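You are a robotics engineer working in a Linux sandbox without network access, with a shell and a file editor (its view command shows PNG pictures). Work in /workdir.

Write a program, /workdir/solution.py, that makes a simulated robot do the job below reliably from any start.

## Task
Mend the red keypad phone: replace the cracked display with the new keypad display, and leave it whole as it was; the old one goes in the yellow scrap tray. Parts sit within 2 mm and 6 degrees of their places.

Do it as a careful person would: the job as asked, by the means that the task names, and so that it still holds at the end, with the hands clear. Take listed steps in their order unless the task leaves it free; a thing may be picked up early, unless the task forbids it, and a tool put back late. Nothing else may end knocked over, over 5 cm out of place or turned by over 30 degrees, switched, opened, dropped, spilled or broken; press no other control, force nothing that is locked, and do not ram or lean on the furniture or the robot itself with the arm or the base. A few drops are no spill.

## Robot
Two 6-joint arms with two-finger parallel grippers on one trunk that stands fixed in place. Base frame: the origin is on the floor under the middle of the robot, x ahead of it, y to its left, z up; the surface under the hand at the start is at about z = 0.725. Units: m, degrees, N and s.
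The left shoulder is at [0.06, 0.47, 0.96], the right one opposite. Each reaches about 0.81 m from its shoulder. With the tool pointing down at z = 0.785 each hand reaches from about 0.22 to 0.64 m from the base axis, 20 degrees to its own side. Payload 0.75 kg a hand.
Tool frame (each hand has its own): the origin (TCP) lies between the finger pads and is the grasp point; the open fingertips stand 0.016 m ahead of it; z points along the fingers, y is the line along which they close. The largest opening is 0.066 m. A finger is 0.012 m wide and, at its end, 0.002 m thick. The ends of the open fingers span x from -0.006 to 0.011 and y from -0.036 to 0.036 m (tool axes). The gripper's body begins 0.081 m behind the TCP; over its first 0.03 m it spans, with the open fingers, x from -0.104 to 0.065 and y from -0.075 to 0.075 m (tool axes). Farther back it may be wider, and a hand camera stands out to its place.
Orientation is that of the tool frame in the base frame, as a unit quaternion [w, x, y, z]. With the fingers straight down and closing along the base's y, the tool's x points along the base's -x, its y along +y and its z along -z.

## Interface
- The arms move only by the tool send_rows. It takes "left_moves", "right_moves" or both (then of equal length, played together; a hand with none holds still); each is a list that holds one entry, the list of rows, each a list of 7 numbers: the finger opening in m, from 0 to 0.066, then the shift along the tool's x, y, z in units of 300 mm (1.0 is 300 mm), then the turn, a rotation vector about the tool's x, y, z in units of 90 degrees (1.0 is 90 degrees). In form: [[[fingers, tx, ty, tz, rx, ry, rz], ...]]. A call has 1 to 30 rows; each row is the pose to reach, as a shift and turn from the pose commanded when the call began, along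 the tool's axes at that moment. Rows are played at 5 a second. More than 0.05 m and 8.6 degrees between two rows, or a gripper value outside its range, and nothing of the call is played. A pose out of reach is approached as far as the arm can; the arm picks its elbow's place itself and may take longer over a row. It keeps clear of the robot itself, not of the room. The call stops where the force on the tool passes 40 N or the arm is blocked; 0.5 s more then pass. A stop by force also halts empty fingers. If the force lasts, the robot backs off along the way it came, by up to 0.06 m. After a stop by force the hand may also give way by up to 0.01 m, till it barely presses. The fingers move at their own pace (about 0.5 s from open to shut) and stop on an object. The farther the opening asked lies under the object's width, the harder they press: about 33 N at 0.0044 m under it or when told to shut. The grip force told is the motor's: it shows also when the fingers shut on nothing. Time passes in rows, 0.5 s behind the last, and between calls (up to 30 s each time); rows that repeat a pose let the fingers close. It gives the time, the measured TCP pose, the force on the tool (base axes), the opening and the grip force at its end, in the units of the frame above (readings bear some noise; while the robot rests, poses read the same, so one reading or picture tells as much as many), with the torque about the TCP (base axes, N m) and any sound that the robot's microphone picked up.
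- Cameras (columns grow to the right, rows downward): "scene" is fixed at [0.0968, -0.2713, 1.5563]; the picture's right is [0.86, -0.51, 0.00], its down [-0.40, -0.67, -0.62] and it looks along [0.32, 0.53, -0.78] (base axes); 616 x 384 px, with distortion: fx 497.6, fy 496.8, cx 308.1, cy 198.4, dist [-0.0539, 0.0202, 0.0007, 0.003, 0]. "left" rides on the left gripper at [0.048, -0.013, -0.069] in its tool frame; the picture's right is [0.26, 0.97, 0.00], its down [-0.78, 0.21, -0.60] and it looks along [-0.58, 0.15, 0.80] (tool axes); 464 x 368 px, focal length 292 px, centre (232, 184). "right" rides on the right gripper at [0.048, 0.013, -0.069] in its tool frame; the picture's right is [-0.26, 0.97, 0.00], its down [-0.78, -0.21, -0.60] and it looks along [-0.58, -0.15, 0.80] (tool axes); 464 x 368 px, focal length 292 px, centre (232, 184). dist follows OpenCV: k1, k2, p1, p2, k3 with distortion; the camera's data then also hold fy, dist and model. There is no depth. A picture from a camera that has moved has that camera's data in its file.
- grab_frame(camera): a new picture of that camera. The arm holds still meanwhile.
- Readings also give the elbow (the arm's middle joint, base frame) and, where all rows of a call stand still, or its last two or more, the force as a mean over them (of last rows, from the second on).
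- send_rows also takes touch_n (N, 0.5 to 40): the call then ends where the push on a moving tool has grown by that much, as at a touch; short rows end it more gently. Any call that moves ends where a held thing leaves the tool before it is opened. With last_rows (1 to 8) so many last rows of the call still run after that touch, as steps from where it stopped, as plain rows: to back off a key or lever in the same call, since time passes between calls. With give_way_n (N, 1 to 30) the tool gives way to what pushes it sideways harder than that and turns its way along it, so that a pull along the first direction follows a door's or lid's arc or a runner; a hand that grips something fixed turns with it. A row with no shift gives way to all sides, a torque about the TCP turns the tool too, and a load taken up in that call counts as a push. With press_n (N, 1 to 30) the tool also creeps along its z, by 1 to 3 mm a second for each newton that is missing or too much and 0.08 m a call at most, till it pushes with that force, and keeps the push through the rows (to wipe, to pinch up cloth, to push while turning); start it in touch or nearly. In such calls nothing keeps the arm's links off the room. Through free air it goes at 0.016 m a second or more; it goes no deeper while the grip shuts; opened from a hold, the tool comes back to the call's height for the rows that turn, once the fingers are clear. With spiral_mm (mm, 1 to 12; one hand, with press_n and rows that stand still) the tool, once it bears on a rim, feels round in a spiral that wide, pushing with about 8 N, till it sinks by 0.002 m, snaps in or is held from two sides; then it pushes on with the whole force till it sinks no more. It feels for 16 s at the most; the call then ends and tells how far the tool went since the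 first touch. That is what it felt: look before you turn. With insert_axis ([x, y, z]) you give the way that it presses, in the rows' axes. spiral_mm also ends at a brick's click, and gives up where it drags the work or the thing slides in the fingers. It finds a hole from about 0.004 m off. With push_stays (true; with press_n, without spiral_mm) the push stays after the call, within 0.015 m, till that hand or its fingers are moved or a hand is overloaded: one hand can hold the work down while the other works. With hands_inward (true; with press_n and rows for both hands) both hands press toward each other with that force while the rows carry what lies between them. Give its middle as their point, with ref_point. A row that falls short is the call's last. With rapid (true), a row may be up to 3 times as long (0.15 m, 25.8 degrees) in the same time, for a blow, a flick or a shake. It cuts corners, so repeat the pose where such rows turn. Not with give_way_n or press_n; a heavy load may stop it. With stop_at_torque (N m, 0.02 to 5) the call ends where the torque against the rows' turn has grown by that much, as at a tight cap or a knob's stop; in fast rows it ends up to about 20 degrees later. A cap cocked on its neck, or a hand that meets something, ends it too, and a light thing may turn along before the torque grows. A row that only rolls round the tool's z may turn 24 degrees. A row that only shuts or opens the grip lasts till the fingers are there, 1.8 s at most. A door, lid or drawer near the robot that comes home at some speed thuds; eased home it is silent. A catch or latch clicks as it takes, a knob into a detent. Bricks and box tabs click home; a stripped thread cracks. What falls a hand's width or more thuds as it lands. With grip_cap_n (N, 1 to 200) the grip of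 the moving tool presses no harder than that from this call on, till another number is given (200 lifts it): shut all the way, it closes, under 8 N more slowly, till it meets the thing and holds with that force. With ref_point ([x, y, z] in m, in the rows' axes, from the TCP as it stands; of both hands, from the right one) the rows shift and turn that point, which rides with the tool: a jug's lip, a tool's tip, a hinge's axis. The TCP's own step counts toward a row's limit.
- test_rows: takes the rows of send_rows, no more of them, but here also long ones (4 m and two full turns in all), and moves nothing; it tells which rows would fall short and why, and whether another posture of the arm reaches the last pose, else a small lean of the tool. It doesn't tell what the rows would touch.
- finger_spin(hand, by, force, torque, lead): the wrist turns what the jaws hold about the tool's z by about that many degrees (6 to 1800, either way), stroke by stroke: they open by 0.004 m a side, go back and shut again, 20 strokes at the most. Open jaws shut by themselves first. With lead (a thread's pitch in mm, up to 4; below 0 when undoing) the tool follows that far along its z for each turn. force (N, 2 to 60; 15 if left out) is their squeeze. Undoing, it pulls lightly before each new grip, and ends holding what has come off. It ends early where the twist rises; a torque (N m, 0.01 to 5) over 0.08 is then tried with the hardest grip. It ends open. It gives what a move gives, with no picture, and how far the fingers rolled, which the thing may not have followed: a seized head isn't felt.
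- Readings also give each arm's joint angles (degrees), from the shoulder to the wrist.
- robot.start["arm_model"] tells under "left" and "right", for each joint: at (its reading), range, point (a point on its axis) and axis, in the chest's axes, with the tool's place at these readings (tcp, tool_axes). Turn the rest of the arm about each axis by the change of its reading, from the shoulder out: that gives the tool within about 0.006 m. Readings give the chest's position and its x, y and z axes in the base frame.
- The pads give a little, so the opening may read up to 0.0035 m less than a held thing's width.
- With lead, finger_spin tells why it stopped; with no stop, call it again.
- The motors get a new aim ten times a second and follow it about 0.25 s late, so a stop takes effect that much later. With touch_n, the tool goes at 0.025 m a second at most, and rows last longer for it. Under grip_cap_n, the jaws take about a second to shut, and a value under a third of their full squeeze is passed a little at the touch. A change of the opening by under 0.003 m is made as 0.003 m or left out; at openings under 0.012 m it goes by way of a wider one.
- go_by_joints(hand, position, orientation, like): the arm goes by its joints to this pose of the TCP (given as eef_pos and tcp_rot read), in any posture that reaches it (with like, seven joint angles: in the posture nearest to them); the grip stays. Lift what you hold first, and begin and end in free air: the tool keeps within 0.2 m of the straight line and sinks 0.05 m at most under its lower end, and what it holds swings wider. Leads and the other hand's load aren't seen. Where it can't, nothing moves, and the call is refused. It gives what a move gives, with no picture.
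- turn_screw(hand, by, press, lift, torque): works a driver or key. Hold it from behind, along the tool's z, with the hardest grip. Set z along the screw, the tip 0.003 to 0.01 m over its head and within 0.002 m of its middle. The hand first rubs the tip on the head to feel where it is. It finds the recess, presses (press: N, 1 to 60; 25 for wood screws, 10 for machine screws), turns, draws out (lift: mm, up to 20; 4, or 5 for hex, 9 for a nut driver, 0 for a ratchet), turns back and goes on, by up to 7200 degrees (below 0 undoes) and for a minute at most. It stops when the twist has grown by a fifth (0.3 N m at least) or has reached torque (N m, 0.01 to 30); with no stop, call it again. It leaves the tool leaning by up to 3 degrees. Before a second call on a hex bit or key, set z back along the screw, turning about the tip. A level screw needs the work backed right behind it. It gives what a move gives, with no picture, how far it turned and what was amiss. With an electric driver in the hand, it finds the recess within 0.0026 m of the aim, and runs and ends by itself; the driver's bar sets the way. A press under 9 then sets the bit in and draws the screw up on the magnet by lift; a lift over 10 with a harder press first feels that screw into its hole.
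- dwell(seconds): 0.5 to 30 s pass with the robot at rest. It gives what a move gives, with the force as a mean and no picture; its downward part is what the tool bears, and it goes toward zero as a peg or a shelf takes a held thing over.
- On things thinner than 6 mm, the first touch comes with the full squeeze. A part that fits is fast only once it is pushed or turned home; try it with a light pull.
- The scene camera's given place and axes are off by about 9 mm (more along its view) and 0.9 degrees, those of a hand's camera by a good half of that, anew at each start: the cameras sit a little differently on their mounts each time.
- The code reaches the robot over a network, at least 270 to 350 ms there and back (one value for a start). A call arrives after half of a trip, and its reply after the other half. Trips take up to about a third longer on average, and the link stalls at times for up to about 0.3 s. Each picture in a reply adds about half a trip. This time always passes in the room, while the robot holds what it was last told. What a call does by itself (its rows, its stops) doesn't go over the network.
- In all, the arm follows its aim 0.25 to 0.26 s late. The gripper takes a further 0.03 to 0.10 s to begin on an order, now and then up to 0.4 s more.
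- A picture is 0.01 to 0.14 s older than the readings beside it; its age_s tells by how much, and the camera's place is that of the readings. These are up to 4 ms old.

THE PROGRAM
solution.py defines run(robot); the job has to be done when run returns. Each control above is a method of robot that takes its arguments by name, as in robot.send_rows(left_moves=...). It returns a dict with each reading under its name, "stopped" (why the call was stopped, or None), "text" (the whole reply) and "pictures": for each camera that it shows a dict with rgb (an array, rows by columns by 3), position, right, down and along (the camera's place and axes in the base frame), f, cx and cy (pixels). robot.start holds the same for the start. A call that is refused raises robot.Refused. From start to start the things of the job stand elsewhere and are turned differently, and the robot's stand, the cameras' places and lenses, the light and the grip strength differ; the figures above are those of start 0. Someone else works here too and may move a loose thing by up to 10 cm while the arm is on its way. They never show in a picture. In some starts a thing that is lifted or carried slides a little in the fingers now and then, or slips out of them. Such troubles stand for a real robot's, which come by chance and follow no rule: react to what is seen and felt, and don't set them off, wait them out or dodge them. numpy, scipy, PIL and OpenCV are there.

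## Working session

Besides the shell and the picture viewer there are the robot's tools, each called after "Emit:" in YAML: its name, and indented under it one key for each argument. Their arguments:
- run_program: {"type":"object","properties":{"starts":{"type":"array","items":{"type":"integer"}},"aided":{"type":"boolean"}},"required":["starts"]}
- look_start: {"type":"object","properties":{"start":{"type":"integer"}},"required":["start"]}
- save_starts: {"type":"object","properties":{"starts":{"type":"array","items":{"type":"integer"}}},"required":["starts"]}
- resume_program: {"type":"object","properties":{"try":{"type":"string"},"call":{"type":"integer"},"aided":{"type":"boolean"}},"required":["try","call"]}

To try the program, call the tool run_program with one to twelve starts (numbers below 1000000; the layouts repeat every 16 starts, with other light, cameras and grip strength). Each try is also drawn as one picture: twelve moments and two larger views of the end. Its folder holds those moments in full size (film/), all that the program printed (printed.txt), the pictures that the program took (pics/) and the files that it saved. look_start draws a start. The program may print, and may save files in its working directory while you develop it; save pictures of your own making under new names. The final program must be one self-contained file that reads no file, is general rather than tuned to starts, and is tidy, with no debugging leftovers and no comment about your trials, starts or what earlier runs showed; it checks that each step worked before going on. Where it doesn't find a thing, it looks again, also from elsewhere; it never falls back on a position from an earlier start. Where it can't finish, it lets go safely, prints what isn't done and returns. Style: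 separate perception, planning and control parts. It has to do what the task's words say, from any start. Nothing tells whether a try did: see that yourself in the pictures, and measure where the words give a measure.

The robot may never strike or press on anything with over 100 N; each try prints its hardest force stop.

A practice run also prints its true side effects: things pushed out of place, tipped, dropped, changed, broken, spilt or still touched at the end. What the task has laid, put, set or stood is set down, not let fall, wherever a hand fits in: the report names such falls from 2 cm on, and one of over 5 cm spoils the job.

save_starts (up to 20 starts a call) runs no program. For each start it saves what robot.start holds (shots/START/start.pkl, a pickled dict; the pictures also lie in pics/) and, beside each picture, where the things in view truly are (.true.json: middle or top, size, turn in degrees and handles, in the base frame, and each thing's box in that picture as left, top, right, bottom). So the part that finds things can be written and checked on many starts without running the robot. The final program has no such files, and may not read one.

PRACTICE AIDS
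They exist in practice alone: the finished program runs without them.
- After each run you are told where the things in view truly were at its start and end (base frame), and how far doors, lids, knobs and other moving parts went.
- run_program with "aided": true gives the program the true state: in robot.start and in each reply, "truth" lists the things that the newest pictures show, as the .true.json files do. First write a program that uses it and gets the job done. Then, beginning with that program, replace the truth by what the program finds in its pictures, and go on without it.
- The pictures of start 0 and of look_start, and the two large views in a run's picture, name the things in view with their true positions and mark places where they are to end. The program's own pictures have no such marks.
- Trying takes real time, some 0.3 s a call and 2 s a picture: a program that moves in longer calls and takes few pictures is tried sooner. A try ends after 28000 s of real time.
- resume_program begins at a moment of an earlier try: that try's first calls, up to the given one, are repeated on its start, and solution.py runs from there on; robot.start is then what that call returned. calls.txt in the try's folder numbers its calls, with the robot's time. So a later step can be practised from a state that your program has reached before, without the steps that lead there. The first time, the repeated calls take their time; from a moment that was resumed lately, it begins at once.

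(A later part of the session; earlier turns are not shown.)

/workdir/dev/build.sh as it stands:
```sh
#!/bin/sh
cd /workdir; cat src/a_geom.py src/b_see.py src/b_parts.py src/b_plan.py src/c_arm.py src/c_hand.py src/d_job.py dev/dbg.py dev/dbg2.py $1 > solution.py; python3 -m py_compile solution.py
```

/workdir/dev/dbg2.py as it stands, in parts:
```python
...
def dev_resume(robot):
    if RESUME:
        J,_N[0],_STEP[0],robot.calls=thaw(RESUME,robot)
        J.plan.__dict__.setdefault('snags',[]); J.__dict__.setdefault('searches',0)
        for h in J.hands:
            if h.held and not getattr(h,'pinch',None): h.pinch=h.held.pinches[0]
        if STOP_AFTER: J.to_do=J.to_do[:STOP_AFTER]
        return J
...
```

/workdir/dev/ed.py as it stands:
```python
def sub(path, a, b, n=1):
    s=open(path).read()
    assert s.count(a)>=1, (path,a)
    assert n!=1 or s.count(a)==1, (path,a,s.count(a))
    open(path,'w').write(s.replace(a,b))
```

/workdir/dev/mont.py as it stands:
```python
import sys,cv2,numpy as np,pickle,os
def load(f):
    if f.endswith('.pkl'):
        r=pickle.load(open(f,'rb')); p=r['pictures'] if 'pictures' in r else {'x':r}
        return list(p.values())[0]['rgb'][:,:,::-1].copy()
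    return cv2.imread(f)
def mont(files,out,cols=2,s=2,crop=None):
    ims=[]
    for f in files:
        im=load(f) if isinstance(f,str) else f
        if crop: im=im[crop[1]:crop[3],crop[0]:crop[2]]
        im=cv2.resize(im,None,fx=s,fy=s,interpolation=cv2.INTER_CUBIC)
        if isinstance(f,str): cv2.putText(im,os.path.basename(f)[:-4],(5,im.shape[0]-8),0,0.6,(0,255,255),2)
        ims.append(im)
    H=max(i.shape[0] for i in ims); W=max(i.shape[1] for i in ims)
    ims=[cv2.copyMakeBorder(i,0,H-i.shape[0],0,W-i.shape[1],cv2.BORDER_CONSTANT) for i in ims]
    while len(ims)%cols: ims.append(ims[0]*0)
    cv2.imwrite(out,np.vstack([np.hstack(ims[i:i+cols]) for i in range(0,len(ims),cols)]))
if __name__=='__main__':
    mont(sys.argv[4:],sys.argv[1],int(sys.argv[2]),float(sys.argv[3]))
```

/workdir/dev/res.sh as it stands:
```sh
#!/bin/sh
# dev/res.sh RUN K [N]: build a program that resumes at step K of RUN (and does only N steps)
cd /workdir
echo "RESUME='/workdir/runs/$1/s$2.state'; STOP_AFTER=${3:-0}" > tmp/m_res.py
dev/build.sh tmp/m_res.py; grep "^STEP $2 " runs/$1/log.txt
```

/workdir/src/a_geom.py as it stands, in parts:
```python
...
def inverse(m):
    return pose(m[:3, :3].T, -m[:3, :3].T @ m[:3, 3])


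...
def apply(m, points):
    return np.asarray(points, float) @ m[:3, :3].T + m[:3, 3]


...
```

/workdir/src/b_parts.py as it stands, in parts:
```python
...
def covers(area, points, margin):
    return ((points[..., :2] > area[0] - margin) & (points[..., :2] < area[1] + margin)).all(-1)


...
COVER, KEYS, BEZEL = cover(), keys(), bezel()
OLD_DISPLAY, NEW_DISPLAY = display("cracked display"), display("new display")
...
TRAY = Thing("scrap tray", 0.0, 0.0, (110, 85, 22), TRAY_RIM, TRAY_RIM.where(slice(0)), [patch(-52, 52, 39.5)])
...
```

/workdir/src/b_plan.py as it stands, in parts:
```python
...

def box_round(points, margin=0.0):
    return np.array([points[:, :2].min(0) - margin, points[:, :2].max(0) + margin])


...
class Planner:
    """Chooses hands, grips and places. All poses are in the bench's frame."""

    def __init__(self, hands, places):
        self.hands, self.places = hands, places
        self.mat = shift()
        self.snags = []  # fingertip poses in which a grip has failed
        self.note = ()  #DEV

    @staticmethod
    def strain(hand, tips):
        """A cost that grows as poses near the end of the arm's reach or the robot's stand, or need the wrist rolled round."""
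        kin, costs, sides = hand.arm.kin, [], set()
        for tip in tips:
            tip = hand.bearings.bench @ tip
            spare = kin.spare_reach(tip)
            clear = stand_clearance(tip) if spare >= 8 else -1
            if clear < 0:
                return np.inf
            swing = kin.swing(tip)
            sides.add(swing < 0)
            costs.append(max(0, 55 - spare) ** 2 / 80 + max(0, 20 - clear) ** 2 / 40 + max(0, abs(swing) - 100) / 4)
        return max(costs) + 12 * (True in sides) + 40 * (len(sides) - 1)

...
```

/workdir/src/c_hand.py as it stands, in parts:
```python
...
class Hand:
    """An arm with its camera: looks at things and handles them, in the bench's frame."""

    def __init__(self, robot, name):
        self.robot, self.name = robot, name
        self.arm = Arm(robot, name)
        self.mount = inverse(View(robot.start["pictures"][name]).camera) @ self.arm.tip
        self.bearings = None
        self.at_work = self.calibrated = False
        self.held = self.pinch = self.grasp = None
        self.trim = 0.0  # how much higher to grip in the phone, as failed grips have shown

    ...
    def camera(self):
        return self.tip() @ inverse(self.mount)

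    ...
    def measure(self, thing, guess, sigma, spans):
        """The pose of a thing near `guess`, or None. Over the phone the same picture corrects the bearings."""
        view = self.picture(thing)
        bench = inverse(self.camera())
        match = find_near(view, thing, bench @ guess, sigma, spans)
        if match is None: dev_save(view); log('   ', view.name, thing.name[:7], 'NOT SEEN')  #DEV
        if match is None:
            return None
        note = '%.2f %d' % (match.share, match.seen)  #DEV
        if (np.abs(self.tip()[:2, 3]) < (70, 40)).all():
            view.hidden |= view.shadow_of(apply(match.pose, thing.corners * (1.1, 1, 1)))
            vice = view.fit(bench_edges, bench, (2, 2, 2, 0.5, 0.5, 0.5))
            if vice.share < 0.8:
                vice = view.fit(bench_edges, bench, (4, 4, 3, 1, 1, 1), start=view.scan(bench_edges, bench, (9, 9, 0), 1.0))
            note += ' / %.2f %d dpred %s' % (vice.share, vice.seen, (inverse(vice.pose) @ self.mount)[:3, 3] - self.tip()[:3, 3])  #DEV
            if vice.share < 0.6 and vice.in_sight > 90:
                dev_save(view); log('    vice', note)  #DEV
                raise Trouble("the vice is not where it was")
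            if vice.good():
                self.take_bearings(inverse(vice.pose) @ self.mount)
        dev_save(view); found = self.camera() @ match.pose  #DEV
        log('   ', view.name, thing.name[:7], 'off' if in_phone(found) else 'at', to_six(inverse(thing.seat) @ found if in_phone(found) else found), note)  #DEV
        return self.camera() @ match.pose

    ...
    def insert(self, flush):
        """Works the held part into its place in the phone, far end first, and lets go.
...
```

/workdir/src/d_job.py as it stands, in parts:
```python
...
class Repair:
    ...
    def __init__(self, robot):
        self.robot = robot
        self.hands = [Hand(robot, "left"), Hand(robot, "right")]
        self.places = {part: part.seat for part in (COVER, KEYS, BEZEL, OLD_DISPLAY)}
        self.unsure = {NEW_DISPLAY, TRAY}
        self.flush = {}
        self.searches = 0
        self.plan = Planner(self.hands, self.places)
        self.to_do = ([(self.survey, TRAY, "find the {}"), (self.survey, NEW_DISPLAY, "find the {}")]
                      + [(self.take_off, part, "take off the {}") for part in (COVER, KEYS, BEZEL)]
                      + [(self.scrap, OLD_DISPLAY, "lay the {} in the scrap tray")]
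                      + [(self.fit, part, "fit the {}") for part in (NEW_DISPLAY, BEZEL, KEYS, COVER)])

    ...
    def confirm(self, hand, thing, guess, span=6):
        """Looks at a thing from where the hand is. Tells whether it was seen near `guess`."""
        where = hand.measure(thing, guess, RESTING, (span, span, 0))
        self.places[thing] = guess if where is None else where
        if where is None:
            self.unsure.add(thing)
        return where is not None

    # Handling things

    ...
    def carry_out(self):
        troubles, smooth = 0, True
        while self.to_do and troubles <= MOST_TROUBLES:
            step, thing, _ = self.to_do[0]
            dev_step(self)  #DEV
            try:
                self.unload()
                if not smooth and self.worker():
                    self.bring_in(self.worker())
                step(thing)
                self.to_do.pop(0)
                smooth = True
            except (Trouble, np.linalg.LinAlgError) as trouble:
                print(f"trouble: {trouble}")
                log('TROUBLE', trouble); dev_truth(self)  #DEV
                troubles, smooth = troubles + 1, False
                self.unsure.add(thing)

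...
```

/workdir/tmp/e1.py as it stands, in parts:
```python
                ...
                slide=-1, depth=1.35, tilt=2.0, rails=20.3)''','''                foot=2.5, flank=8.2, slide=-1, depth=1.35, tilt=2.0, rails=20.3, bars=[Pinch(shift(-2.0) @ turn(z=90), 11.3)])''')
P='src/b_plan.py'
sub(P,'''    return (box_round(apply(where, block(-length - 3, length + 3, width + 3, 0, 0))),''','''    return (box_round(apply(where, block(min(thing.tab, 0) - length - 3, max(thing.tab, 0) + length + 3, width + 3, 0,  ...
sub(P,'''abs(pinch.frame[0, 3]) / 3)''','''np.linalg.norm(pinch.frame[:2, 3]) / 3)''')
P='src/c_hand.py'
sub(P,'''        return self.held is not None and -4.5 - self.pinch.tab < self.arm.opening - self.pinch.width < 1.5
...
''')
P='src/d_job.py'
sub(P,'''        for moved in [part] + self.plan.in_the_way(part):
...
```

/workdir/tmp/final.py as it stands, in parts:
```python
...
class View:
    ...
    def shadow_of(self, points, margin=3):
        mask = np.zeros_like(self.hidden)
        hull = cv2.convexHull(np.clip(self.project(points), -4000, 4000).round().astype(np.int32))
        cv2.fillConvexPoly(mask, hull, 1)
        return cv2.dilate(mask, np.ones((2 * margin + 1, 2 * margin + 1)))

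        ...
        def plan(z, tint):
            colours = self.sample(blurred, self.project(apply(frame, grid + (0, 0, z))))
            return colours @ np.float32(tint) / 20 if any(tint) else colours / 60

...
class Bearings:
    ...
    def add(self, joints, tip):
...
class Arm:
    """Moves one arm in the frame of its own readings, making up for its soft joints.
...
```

```bash
cd /workdir && awk '/^STEP 5/,/^STEP 9/' runs/072_start35/log.txt | grep -vE "settle|rise|travel" | cut -c1-190 | head -50; grep -n "reach\|TROUBLE" runs/072_start{70,52}/log.txt | cut -c1-200
```

```text
STEP 5 scrap cracked display call 92 t 139.5
PLAN scrapping cracked display left pinch 0 lean 3 z 2.6 op 54 [ -28.89 -184.4     0.33] cost 5.6 spare [172, 50] clear [62, 10] swing [42, 60]
    v023 cracked off [ 0.84  0.3   0.4  -0.08  0.23 -0.02] 0.97 181 / 0.97 253 dpred [ 1.15 -0.57  0.68]
    v024 cracked off [ 0.24  0.32  0.43 -0.1  -0.01  0.02] 0.95 178 / 0.99 255 dpred [-0.87  0.53 -0.03]
    v025 cracked off [ 0.17  0.31  0.41 -0.19 -0.03  0.02] 0.97 181 / 0.99 252 dpred [-0.2  -0.06 -0.32]
        before [ 0.88 -0.91  2.35  0.1  -2.97  0.22]
        lift [ 0.95 -0.43 12.48  0.01 -0.22 -0.12] [ 0.2 -0.7 -0.4]
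    v026 cracked off [ 1.66 -0.19 12.86 -0.07 -0.2   0.07] 0.79 114 / 0.97 164 dpred [ 0.22  0.31 -0.03]
        grasp [ 1.2   0.07  2.05  0.05 -3.11  0.06] op 34.9 F [ 0.2 -0.7 -0.4]
      TEXT ['stopped in row 9 (left hand): the held thing left the tool; the commanded pose is now the measured one']
TROUBLE a move ended early (stopped in row 9 (left hand): the held thing left the tool; the commanded pose is now the measured one)
      truth new keypad display [0.368, 0.075, 0.738] -90.0 0
      truth white key board [0.374, 0.247, 0.732] -90.0 0
      truth grey keypad [0.373, 0.247, 0.736] -90.0 0
      truth keypad phone body [0.37, 0.17, 0.753] -90.0 0
      truth steel display bezel [0.37, 0.371, 0.731] -90.0 0
      truth red front cover [0.368, 0.313, 0.733] -90.0 0
      truth cracked display [0.36, 0.045, 0.739] -97.0 26
      truth yellow scrap tray [0.345, -0.014, 0.74] -102.0 0
      truth phone vice [0.37, 0.17, 0.742] -90.0 0
STEP 6 scrap cracked display call 109 t 168.2
USE left
   bench [-0.01  0.25  0.38  0.12 -0.07  0.11] 1.00 272 [67, 67, 272, 272, 272]
   spot v028 cracked display edges False 1 None
   spot v028 cracked display plain_edges False 2 None
   spot v028 cracked display edges True 13 (array([  -6., -124.,   14.,    7.,   -7.,   -7.]), '0.73 0.73')
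   spot v028 cracked display plain_edges True 15 (array([  -7., -124.,    8.,   27.,    1.,   -7.]), '0.77 0.77')
   TRUE cracked display [ -10. -125.   10.] yaw -7.0 tilt 26
PLAN parking cracked display left pinch 5 lean 18 z 1.8 op 61 [  60. -107.    0.] cost 24.4 spare [63, 112] clear [60, 132] swing [-41, -41]
        JUMP [ 56.95  46.36  61.73  -3.83  77.29 143.92]
    v029 cracked at [  -6.62 -123.8     8.41   26.45    0.11   -6.7 ] 0.61 114
    v030 cracked at [  -6.88 -123.7     8.11   26.2    -0.23   -6.65] 0.62 116
    v031 cracked NOT SEEN
TROUBLE the cracked display is not where it was expected
      truth new keypad display [0.368, 0.075, 0.738] -90.0 0
      truth grey keypad [0.373, 0.247, 0.736] -90.0 0
      truth keypad phone body [0.37, 0.17, 0.753] -90.0 0
      truth steel display bezel [0.37, 0.371, 0.731] -90.0 0
      truth red front cover [0.368, 0.313, 0.733] -90.0 0
      truth cracked display [0.36, 0.045, 0.739] -97.0 26
      truth yellow scrap tray [0.345, -0.014, 0.74] -102.0 0
      truth phone vice [0.37, 0.17, 0.742] -90.0 0
STEP 7 scrap cracked display call 125 t 198.6
USE left
        JUMP [  52.79   11.79  108.39  -21.37   46.67 -111.69]
   bench [ 0.31 -0.24 -0.01 -0.15 -0.05  0.04] 1.00 271 [68, 68, 271, 271, 271]
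   spot v033 cracked display edges False 2 (array([  -7., -123.,    7.,    1.,    1.,   -4.]), '0.65 0.65')
   spot v033 cracked display plain_edges False 3 (array([  -7., -123.,    7.,    1.,    1.,   -4.]), '0.65 0.65')
   spot v033 cracked display edges True 21 (array([  -7., -123.,    8.,    9.,    1.,   -6.]), '0.75 0.75')
   spot v033 cracked display plain_edges True 37 (array([  -7., -123.,    8.,    9.,    1.,   -6.]), '0.75 0.75')
runs/072_start70/log.txt:95:TROUBLE a move ended early (stopped in row 3 (left hand): the held thing left the tool; the commanded pose is now the measured one)
```

```bash
cd /workdir/runs/072_start35 && python3 ../../dev/mont.py ../../tmp/m.png 2 0.8 v028.jpg v029.jpg v030.jpg v031.jpg; grep -E "^(PLAN|TROUBLE)|v0[3-9]. cr" log.txt | tail -32 | cut -c1-130
```

```text
   spot v046 cracked display edges True 7 (array([  -7., -124.,    7.,   26.,    1.,   -7.]), '0.78 0.78')
   spot v046 cracked display plain_edges True 7 (array([  -7., -124.,    7.,   26.,    1.,   -7.]), '0.78 0.78')
PLAN parking cracked display left pinch 5 lean 18 z 1.8 op 61 [  60. -107.    0.] cost 24.2 spare [64, 112] clear [60, 132] swing 
    v047 cracked at [  -7.05 -123.79    8.1    26.26    0.05   -6.87] 0.62 116
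    v048 cracked NOT SEEN
TROUBLE the cracked display is not where it was expected
   spot v050 cracked display edges False 1 None
   spot v050 cracked display plain_edges False 2 None
   spot v050 cracked display edges True 19 (array([  -7., -125.,    9.,   28.,    0.,   -7.]), '0.79 0.79')
   spot v050 cracked display plain_edges True 31 (array([  -7., -125.,    9.,   28.,    0.,   -7.]), '0.79 0.79')
PLAN parking cracked display left pinch 5 lean 18 z 1.8 op 61 [  60. -107.    0.] cost 24.2 spare [60, 113] clear [58, 131] swing 
    v051 cracked at [  -6.48 -124.35    8.     27.63   -0.19   -6.78] 0.60 113
    v052 cracked NOT SEEN
TROUBLE the cracked display is not where it was expected
   spot v054 cracked display edges False 2 (array([  -7., -124.,    8.,    0.,    1.,   -6.]), '0.72 0.72')
   spot v054 cracked display plain_edges False 3 (array([  -7., -124.,    8.,    0.,    1.,   -6.]), '0.72 0.72')
   spot v054 cracked display edges True 16 (array([  -7., -124.,    8.,    4.,    4.,   -6.]), '0.74 0.74')
   spot v054 cracked display plain_edges True 23 (array([  -7., -124.,    8.,    4.,    4.,   -6.]), '0.74 0.74')
PLAN parking cracked display left pinch 5 lean 6 z 0.8 op 61 [ 60. -97.   0.] cost 22.3 spare [53, 51] clear [56, 131] swing [138,
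    v055 cracked at [  -6.22 -123.98    8.22   25.85    0.     -7.12] 0.82 153
PLAN parking cracked display left pinch 5 lean 12 z 1.3 op 61 [  60. -107.    0.] cost 23.4 spare [50, 98] clear [57, 131] swing [
    v056 cracked NOT SEEN
TROUBLE the cracked display is not where it was expected
   spot v058 cracked display edges False 2 (array([  -7., -123.,    8.,    1.,    1.,   -6.]), '0.73 0.73')
   spot v058 cracked display plain_edges False 3 (array([  -7., -123.,    8.,    1.,    1.,   -6.]), '0.73 0.73')
   spot v058 cracked display edges True 16 (array([  -7., -123.,    8.,    3.,    4.,   -6.]), '0.75 0.75')
   spot v058 cracked display plain_edges True 21 (array([  -7., -123.,    8.,    3.,    4.,   -6.]), '0.75 0.75')
PLAN parking cracked display left pinch 5 lean 6 z 0.8 op 61 [ 60. -97.   0.] cost 22.4 spare [54, 50] clear [57, 132] swing [138,
    v059 cracked at [  -7.17 -123.83    8.66   25.77   -0.23   -7.05] 0.82 154
PLAN parking cracked display left pinch 5 lean 12 z 1.3 op 61 [  60. -107.    0.] cost 23.3 spare [50, 97] clear [57, 132] swing [
    v060 cracked NOT SEEN
TROUBLE the cracked display is not where it was expected
```

View /workdir/tmp/m.png

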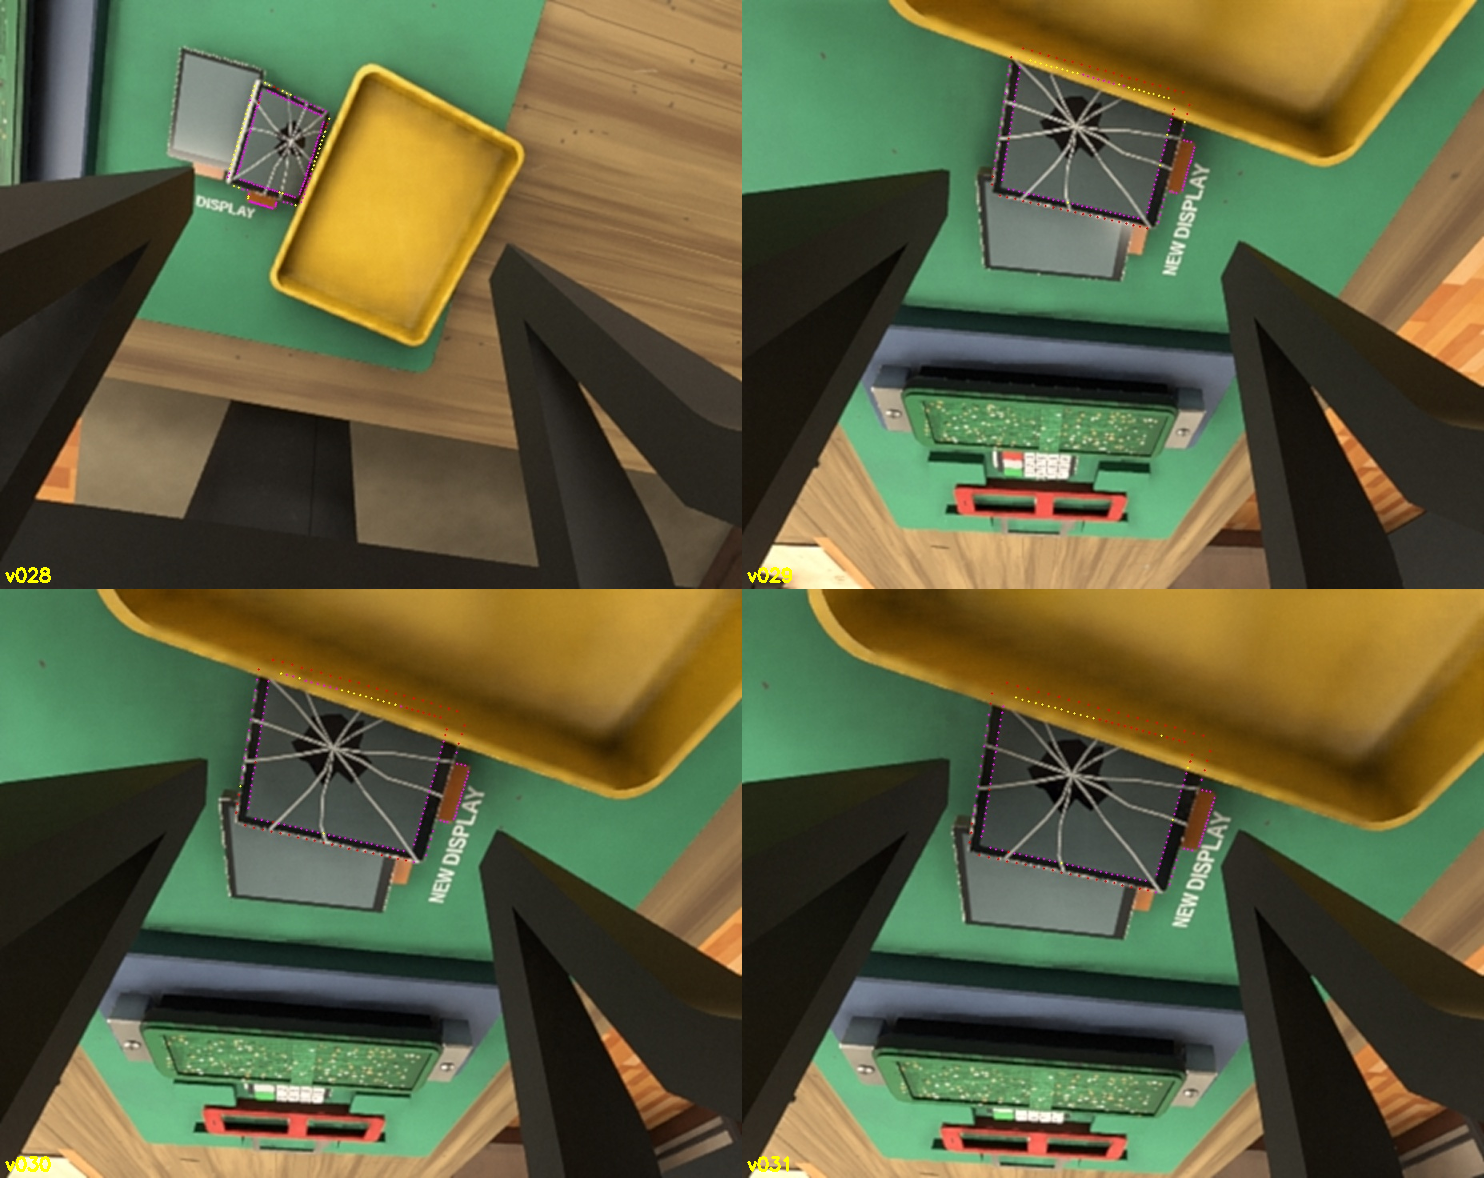

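```bash
cd /workdir; awk '{print $1,$2,$4}' runs/071_start52/calls.txt | awk '{printf "%s:%s ", $1, substr($3,1,2)}' | sed 's/:se/s/g; s/:gr/P/g; s/:go/j/g' | fold -w 220; echo; grep -E "cover +(at|off)|cover NOT" runs/072_start52/log.txt | cut -c1-130
```

```text
1j 2j 3P 4j 5j 6s 7P 8P 9s 10P 11s 12P 13s 14P 15s 16j 17j 18P 19s 20j 21j 22s 23j 24j 25s 26j 27j 28P 29s 30s 31s 32P 33s 34s 35P 36s 37j 38j 39s 40s 41s 42s 43s 44s 45P 46s 47s 48P 49s 50j 51j 52s 53j 54j 55P 56s 57j 5
8j 59P 60s 61s 62s 63P 64s 65s 66P 67s 68j 69j 70s 71s 72s 73s 74s 75s 76P 77s 78s 79j 80j 81s 82P 83P 84s 85P 86s 87j 88j 89P 90s 91j 92j 93s 94j 95j 96s 97j 98j 99P 100s 101s 102s 103P 104s 105P 106s 107j 108j 109s 110
s 111s 112s 113s 114P 115s 116s 117P 118s 119j 120j 121P 122s 123j 124j 125P 126s 127s 128s 129P 130s 131s 132P 133P 134s 135j 136j 137s 138s 139s 140s 141s 142P 143P 144s 145s 146P 147s 148P 149s 150j 151j 152P 153s 154
j 155j 156s 157j 158j 159P 160s 161s 162s 163P 164s 165s 166P 167s 168P 169s 170j 171j 172s 173j 174j 175s 176j 177j 178P 179s 180P 181s 182s 183s 184s 185P 186s 187P 188s 189P 190s 191j 192j 193P 194s 195j 196j 197P 198
s 199s 200s 201P 202s 203s 204P 205s 206P 207s 208j 209j 210s 211j 212j 213s 214j 215j 216s 217j 218j 219P 220s 221P 222s 223s 224s 225s 226P 227s 228s 229j 230j 231s 232j 233j 234s 235s 236s 237s 238P 239s 240j 241j 242
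s 243P 244s 245P 246s 247P 248s 249j 250j 251P 252s 253j 254j 255P 256s 257s 258s 259P 260s 261s 262P 263s 264P 265s 266j 267j 268P 269s 270P 271s 272s 273s 274s 275P 276s 277P 278s 279P 280s 281P 282s 283P 284s 285P 286
s 287j 288j 289P 290s 291j 292j 293P 294s 295s 296s 297P 298s 299s 300P 301s 302j 303j 304s 305s 306s 307s 308s 309s 310P 311s 312s 313P 314s 315P 316s 317j 318j 319P 320s 321j 322j 323P 324s 325s 326s 327P 328s 329s 330
P 331s 332P 333s 334j 335j 336s 337j 338j 339P 340s 341P 342s 343s 344s 345s 346P 347s 348s 349j 350j 351s 352s 353s 354s 355P 356s 357j 
    v005 cover off [ 0.2   0.13  0.37 -0.01  0.19  0.02] 0.93 228 / 1.00 103 dpred [-0.05 -0.83  0.25]
    v006 cover off [ 0.45  0.04  0.4   0.15  0.22 -0.02] 0.93 228 / 1.00 105 dpred [ 0.27 -0.97 -0.04]
    v007 cover off [ 0.39  0.15  0.31 -0.05  0.22 -0.02] 0.94 231 / 1.00 96 dpred [-0.06  1.03  0.06]
    v008 cover off [ 1.44 -0.33 13.5  -0.39 -0.15 -0.18] 0.83 187 / 1.00 22 dpred [ 0.07 -0.56 -0.22]
    v009 cover at [ 21.21 142.62  45.04  -0.09  -0.07   0.24] 0.86 192
    v010 cover at [ 20.66 141.82   0.83  -0.26   0.13  -0.15] 0.86 213
    v070 cover at [ 21.97 141.04   0.74  -0.14   0.23  -0.24] 0.93 223
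    v071 cover at [ 21.98 141.32   0.55  -0.24   0.07  -0.21] 0.86 211
    v072 cover at [ 21.84 141.2    0.55  -0.13   0.08  -0.11] 0.86 211
    v073 cover at [ 22.03 141.17   0.54  -0.25   0.16  -0.12] 0.85 211
    v074 cover at [ 22.58 141.45  12.68   0.15   0.58  -0.21] 0.85 191
    v075 cover off [ 0.46 -1.55 23.5  -0.46  1.67 -0.12] 0.85 191 / 1.00 22 dpred [ 0.5  -0.96 -0.8 ]
    v076 cover off [ 1.78 -1.39 12.31 -0.51  1.61 -0.09] 0.85 193 / 1.00 22 dpred [-0.28  0.13  0.37]
    v077 cover off [ 2.11 -0.31  6.24  0.01  1.96  0.19] 0.84 188 / 1.00 35 dpred [-0.12  0.05  0.4 ]
    v078 cover off [ 0.83 -0.04  1.94  0.05  1.84  0.  ] 0.84 189 / 1.00 60 dpred [-0.02  0.12  0.26]
    v079 cover off [ 0.42 -0.05  1.5   0.03 -0.15 -0.7 ] 0.96 215 / 1.00 67 dpred [ 0.09  0.04 -0.03]
    v080 cover off [ 0.74  0.09  1.65  0.16  0.32 -0.58] 0.94 230 / 1.00 94 dpred [-0.31  0.1  -0.03]
    v081 cover off [ 1.04  0.16  0.35  0.14  0.19 -0.18] 0.93 198 / 1.00 70 dpred [-0.69  0.75 -0.  ]
```

```bash
cd /workdir/runs/071_start52/pics; ls | sed -n 1,12p | tr '\n' ' '; python3 ../../../dev/mont.py ../../../tmp/m.png 3 0.9 007_*.png 008_*.png 010_*.png 012_*.png 014_*.png 018_*.png
```

```text
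000_left.json 000_left.png 000_right.json 000_right.png 000_scene.json 000_scene.png 003_scene.json 003_scene.png 008_left.json 008_left.png 009_left.json 009_left.png [ WARN:0@0.009] global loadsave.cpp:275 findDecoder imread_('007_*.png'): can't open/read file: check file path/integrity
Traceback (most recent call last):
  File "/workdir/runs/071_start52/pics/../../../dev/mont.py", line 20, in <module>
    mont(sys.argv[4:],sys.argv[1],int(sys.argv[2]),float(sys.argv[3]))
    ~~~~^^^^^^^^^^^^^^^^^^^^^^^^^^^^^^^^^^^^^^^^^^^^^^^^^^^^^^^^^^^^^^
  File "/workdir/runs/071_start52/pics/../../../dev/mont.py", line 12, in mont
    im=cv2.resize(im,None,fx=s,fy=s,interpolation=cv2.INTER_CUBIC)
cv2.error: OpenCV(4.12.0) /io/opencv/modules/imgproc/src/resize.cpp:4208: error: (-215:Assertion failed) !ssize.empty() in function 'resize'
```

View /workdir/tmp/m.png

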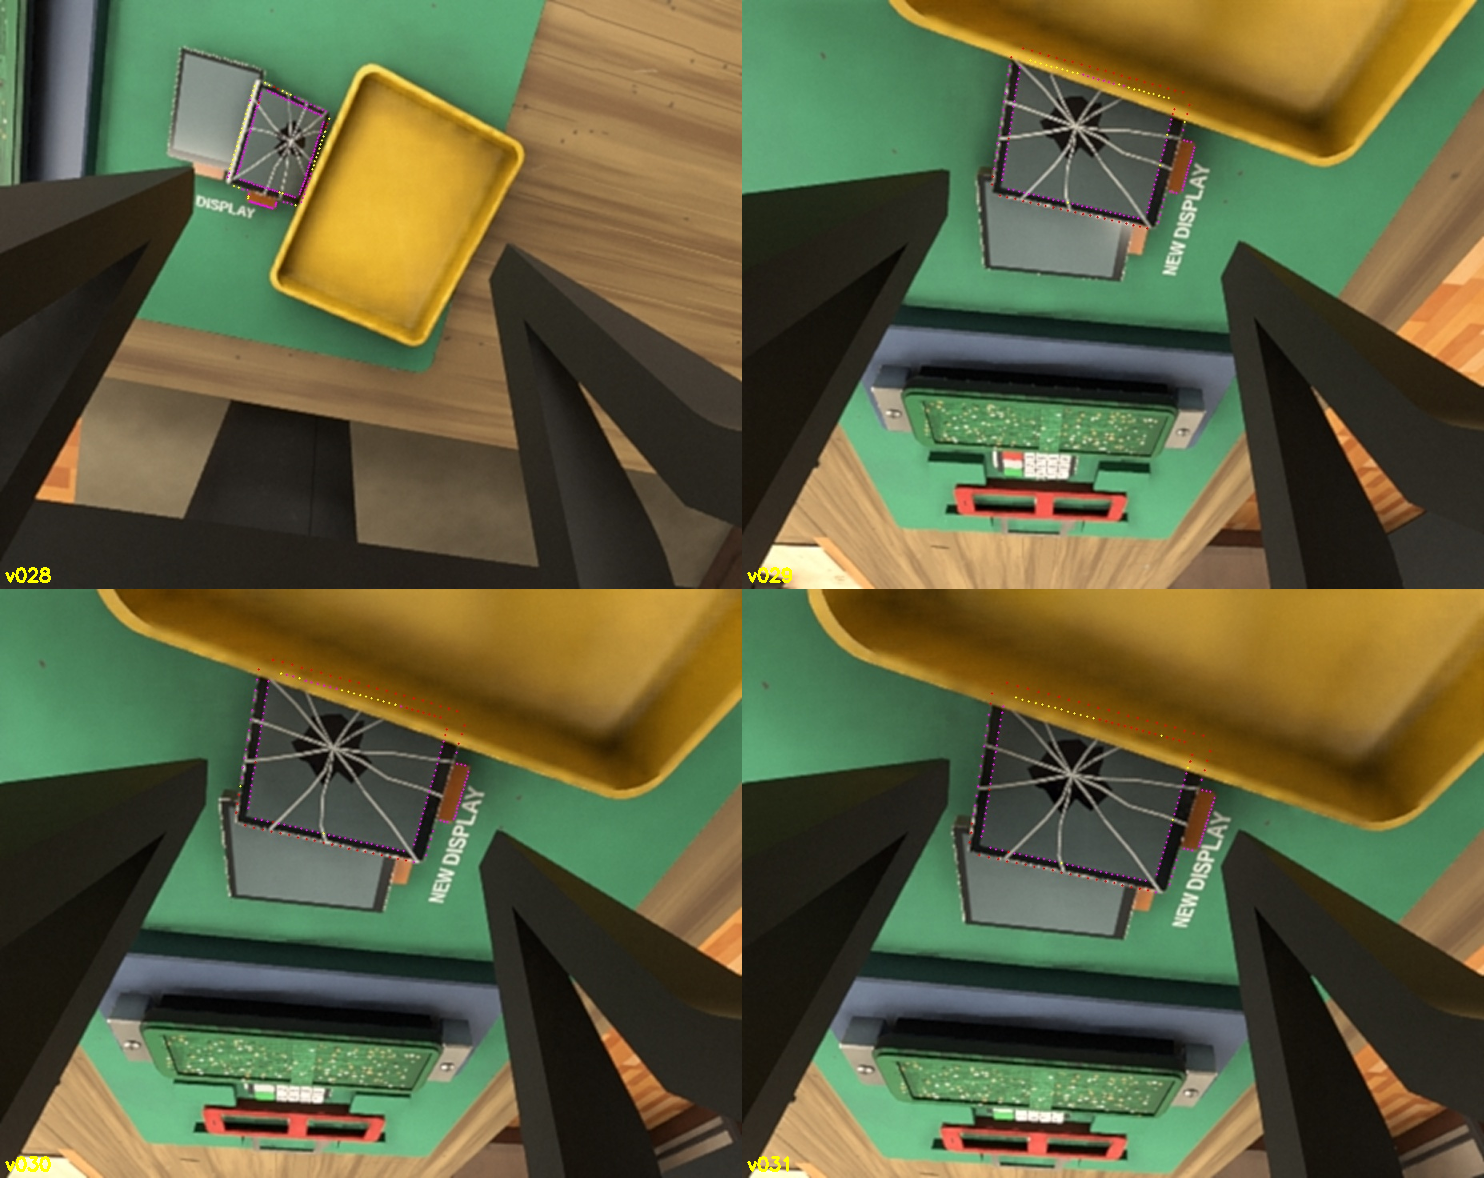

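```bash
cd /workdir/runs/071_start52/pics; ls *.png | awk -F_ '$1>=270 && $1<=296' | tr '\n' ' '; python3 ../../../dev/mont.py ../../../tmp/m.png 3 0.8 $(ls *.png | awk -F_ '$1>=276 && $1<=296' | head -6)
```

```text
275_right.png 280_left.png 282_left.png 285_left.png 289_left.png 293_left.png 
```

View /workdir/tmp/m.png

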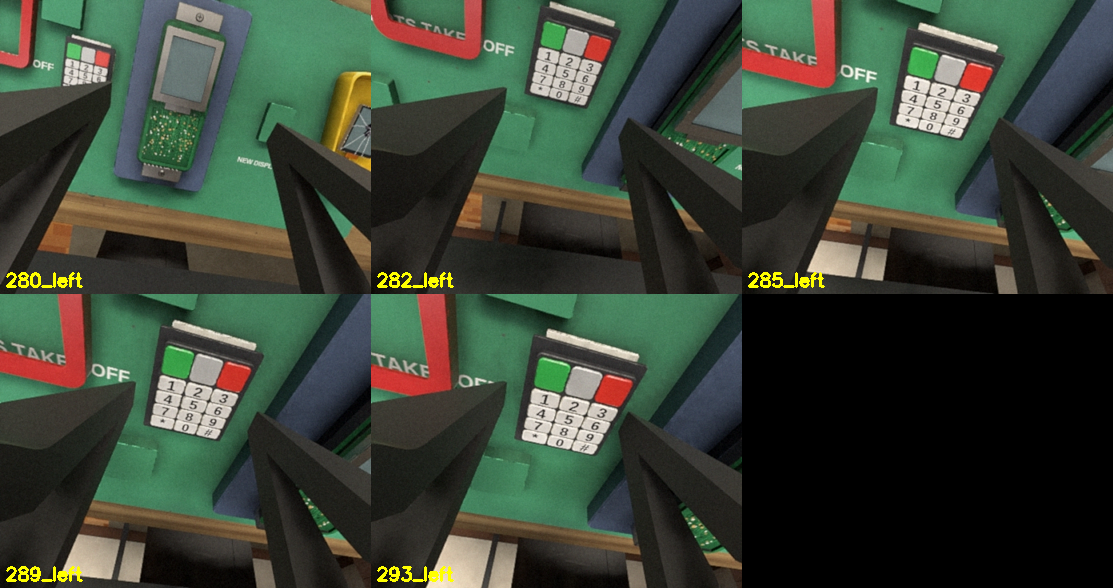

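```bash
cd /workdir/runs/071_start52/pics; python3 ../../../dev/mont.py ../../../tmp/m.png 4 0.7 $(ls *.png | tail -17 | head -8)
```

```text
(no output)
```

View /workdir/tmp/m.png

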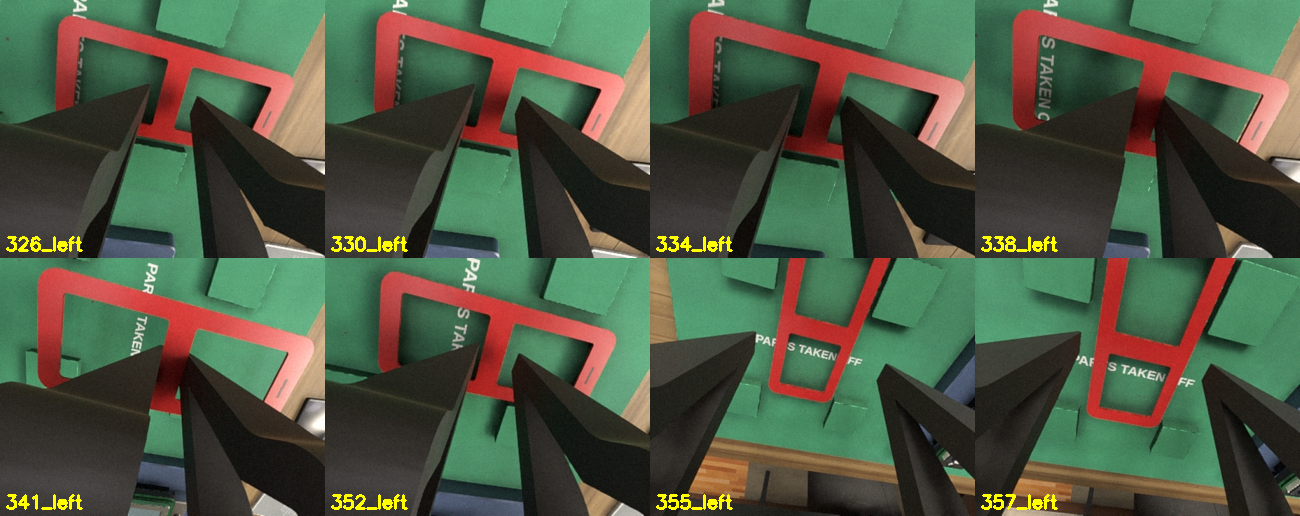

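```bash
cd /workdir/runs/071_start52/pics; ls *.png | head -16 | tr '\n' ' ';  python3 ../../../dev/mont.py ../../../tmp/m.png 4 0.7 $(ls *left.png | sed -n '9p') $(ls *.png | tail -21 | head -3)
```

```text
000_left.png 000_right.png 000_scene.png 003_scene.png 008_left.png 009_left.png 011_left.png 014_left.png 017_left.png 021_left.png 033_left.png 038_left.png 042_left.png 055_left.png 059_left.png 067_left.png 
```

View /workdir/tmp/m.png

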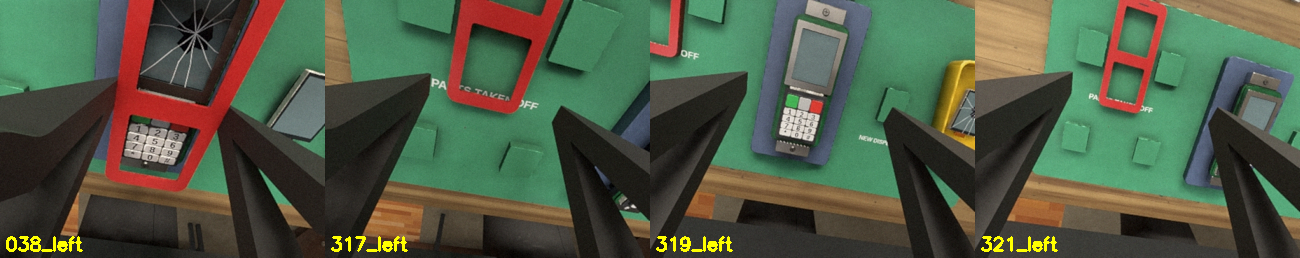

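```bash
cd /workdir/runs/071_start52/pics; ls *.png | sed -n '15,40p' | tr '\n' ' ';  python3 ../../../dev/mont.py ../../../tmp/m.png 4 0.7 055_left.png 059_left.png 280_left.png 293_left.png; ls ../film
```

```text
059_left.png 067_left.png 072_left.png 077_left.png 081_left.png 093_left.png 101_right.png 102_right.png 104_right.png 109_right.png 120_right.png 125_right.png 127_right.png 138_right.png 141_right.png 146_right.png 150_right.png 155_right.png 158_right.png 159_right.png 170_right.png 171_right.png 174_right.png 176_right.png 181_right.png 188_right.png 00_0s.png
01_21s.png
02_52s.png
03_76s.png
04_101s.png
05_129s.png
06_173s.png
07_216s.png
08_273s.png
09_340s.png
10_447s.png
11_535s.png
```

View /workdir/tmp/m.png

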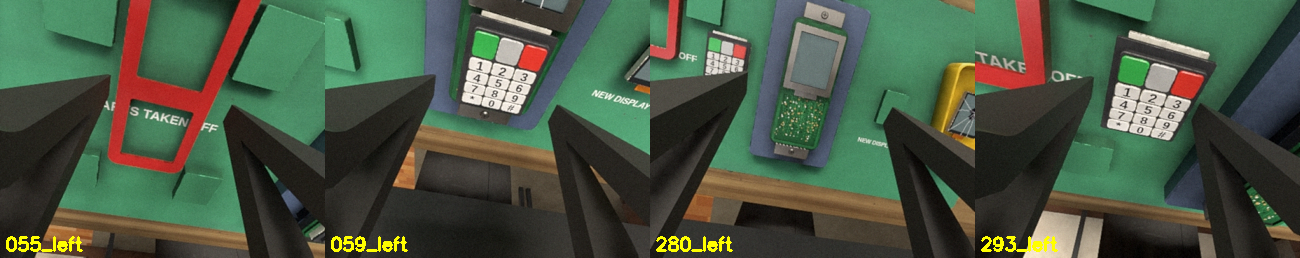

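```bash
cd /workdir/runs/071_start70/pics; ls *.png | wc -l; python3 ../../../dev/mont.py ../../../tmp/m.png 8 0.42 $(ls *left.png *right.png | sort | sed -n '25,56p')
```

```text
88
```

View /workdir/tmp/m.png

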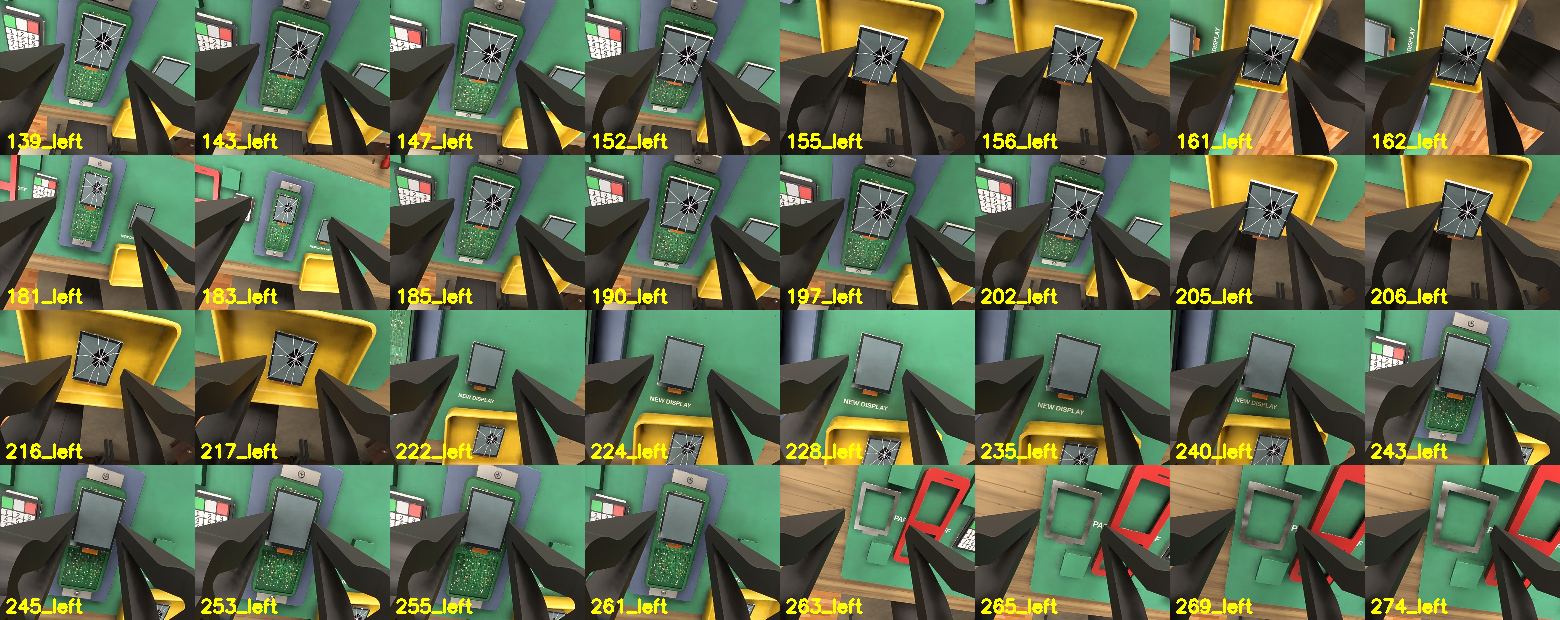

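```bash
cd /workdir && cat > tmp/e2.py <<'E'
import sys; sys.path.insert(0,'dev')
from ed import sub
P='src/b_plan.py'
sub(P,'''        self.snags = []  # fingertip poses in which a grip has failed
''','''        self.snags = []  # fingertip poses in which a grip has failed
        self.mishaps = []  # fingertip poses in which the present step has gone wrong in any way
''')
sub(P,'''    @staticmethod
    def strain(hand, tips):
        """A cost that grows as poses near the end of the arm's reach or the robot's stand, or need the wrist rolled round."""
        kin, costs, sides = hand.arm.kin, [], set()
        for tip in tips:
''','''    def strain(self, hand, tips):
        """A cost for poses that near the end of the arm's reach or the robot's stand, roll the wrist far, or have failed."""
        kin, costs, sides = hand.arm.kin, [], set()
        failed = sum(np.abs(tip - other)[:2, 3].max() < 15 and np.abs(tip - other)[:3, :3].max() < 0.15
                     for tip in tips for other in self.mishaps)
        for tip in tips:
''')
sub(P,'''        return max(costs) + 12 * (True in sides) + 40 * (len(sides) - 1)''','''        return max(costs) + 12 * (True in sides) + 40 * (len(sides) - 1) + 8 * failed''')
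sub(P,'''def box_round(points''','''def beside_tray(where, tray):
    """Whether a part lies so close by the tray that the rim may hide some of it."""
    middle = (inverse(tray) @ where)[:3, 3]
    return middle[2] < 30 and covers(TRAY.solid.area, middle, 35.0) and not covers(TRAY.solid.area, middle, 0.0)


def box_round(points''')
P='src/c_hand.py'
sub(P,'''    def __init__(self, robot, name):
        self.robot, self.name = robot, name
        self.arm = Arm(robot, name)''','''    def __init__(self, robot, name, places):
        self.robot, self.name, self.places = robot, name, places
        self.arm = Arm(robot, name)''')
sub(P,'''        bench = inverse(self.camera())
        match = find_near''','''        bench = inverse(self.camera())
        if thing is not TRAY and beside_tray(guess, self.places[TRAY]):
            view.hidden |= view.shadow_of(apply(bench @ self.places[TRAY], TRAY.corners))
        match = find_near''')
P='src/d_job.py'
sub(P,'''        self.hands = [Hand(robot, "left"), Hand(robot, "right")]
        self.places = {part: part.seat for part in (COVER, KEYS, BEZEL, OLD_DISPLAY)}
''','''        self.places = {part: part.seat for part in (COVER, KEYS, BEZEL, OLD_DISPLAY)}
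        self.hands = [Hand(robot, name, self.places) for name in ("left", "right")]
''')
sub(P,'''                self.to_do.pop(0)
                smooth = True
''','''                self.to_do.pop(0)
                self.plan.mishaps.clear()
                smooth = True
''')
sub(P,'''                self.unsure.add(thing)

    def withdraw''','''                self.unsure.add(thing)
                self.plan.mishaps += [hand.tip() for hand in self.hands if hand.at_work]

    def withdraw''')
sub('dev/dbg2.py','''        for h in J.hands:
''','''        J.plan.__dict__.setdefault('mishaps',[])
        for h in J.hands:
            h.places=J.places
''')
E
python3 tmp/e2.py; dev/res.sh 072_start35 6 1; cd runs/068_start4; ls v*.jpg | tail -3; grep -E "TRUE|NOT SEEN" log.txt | tail -3;  python3 ../../dev/mont.py ../../tmp/m.png 2 0.7 $(grep "NOT SEEN" log.txt | tail -1 | awk '{print $1".jpg"}') ../068_start10/$(grep "NOT SEEN" ../068_start10/log.txt | tail -1 | awk '{print $1".jpg"}')
```

```text
STEP 6 scrap cracked display call 109 t 168.2
v211.jpg
v212.jpg
v213.jpg
   TRUE cracked display [ 17. -47.  12.] yaw 164.0 tilt 155
   TRUE cracked display [ 17. -47.  12.] yaw 164.0 tilt 155
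   TRUE cracked display [ 17. -47.  12.] yaw 164.0 tilt 155
```

Emit:
resume_program:
  try: "072_start35"
  call: 110
  aided: true

```text
start 35: the program ran to its end; ended at 315 s after 94 calls; force stops 0; side effects: none; picture: runs/073_start35/film.png
truly, at the start (base frame, m): new keypad display middle [0.368, 0.075, 0.738], turned -90.0 degrees; grey keypad middle [0.343, 0.17, 0.763], turned -90.0 degrees; keypad phone body middle [0.37, 0.17, 0.753], turned -90.0 degrees; steel display bezel middle [0.392, 0.17, 0.76], turned -90.0 degrees; red front cover middle [0.37, 0.17, 0.76], turned -90.0 degrees; cracked display middle [0.392, 0.17, 0.758], turned -90.0 degrees; scrap top [0.345, -0.014, 0.733], turned -102.0 degrees; phone vice middle [0.37, 0.17, 0.742], turned -90.0 degrees; green repair mat middle [0.37, 0.17, 0.73], turned -90.0 degrees; yellow scrap tray middle [0.345, -0.014, 0.74], turned -102.0 degrees; spare battery middle [0.55, 0.265, 0.727], turned -84.0 degrees; spare battery middle [0.562, 0.18, 0.727], turned -93.0 degrees; charger switch middle [0.525, -0.15, 0.747], turned to -12.0 degrees (shut -12.0, open 12.0); red screwdriver middle [0.57, 0.013, 0.732], turned -86.0 degrees; spare battery middle [0.574, 0.095, 0.727], turned -88.0 degrees; battery charger middle [0.57, -0.12, 0.737], turned -90.0 degrees
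truly, at the end (base frame, m): new keypad display middle [0.364, 0.076, 0.738], turned -92.0 degrees; white key board middle [0.374, 0.247, 0.732], turned -90.0 degrees; grey keypad middle [0.373, 0.247, 0.736], turned -90.0 degrees; keypad phone body middle [0.37, 0.17, 0.753], turned -90.0 degrees; steel display bezel middle [0.37, 0.371, 0.731], turned -90.0 degrees; red front cover middle [0.368, 0.313, 0.733], turned -90.0 degrees; cracked display middle [0.343, -0.016, 0.735], turned -89.0 degrees; scrap top [0.345, -0.015, 0.733], turned -101.0 degrees; phone vice middle [0.37, 0.17, 0.742], turned -90.0 degrees; heat knob middle [0.563, -0.457, 0.761], turned to 0.0 degrees (shut 0.0, open 120.0); green repair mat middle [0.37, 0.17, 0.73], turned -90.0 degrees; spare battery middle [0.55, 0.265, 0.727], turned -84.0 degrees; charger switch middle [0.525, -0.15, 0.747], turned to -12.0 degrees (shut -12.0, open 12.0); spare battery middle [0.562, 0.18, 0.727], turned -93.0 degrees; battery charger middle [0.57, -0.12, 0.737], turned -90.0 degrees; stand rest middle [0.653, 0.592, 0.764], turned to 0.0 degrees (shut -15.0, open 30.0)
truly, parts that move: charger switch turns from -12 (shut) to 12 (open) degrees: -12 at the start, -12 to -12 on the way, -12 at the end; stand rest turns from -15 (shut) to 30 (open) degrees: 0 at the start, 0 to 0 on the way, 0 at the end; heat knob turns from 0 (shut) to 120 (open) degrees: 0 at the start, 0 to 0 on the way, 0 at the end
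```

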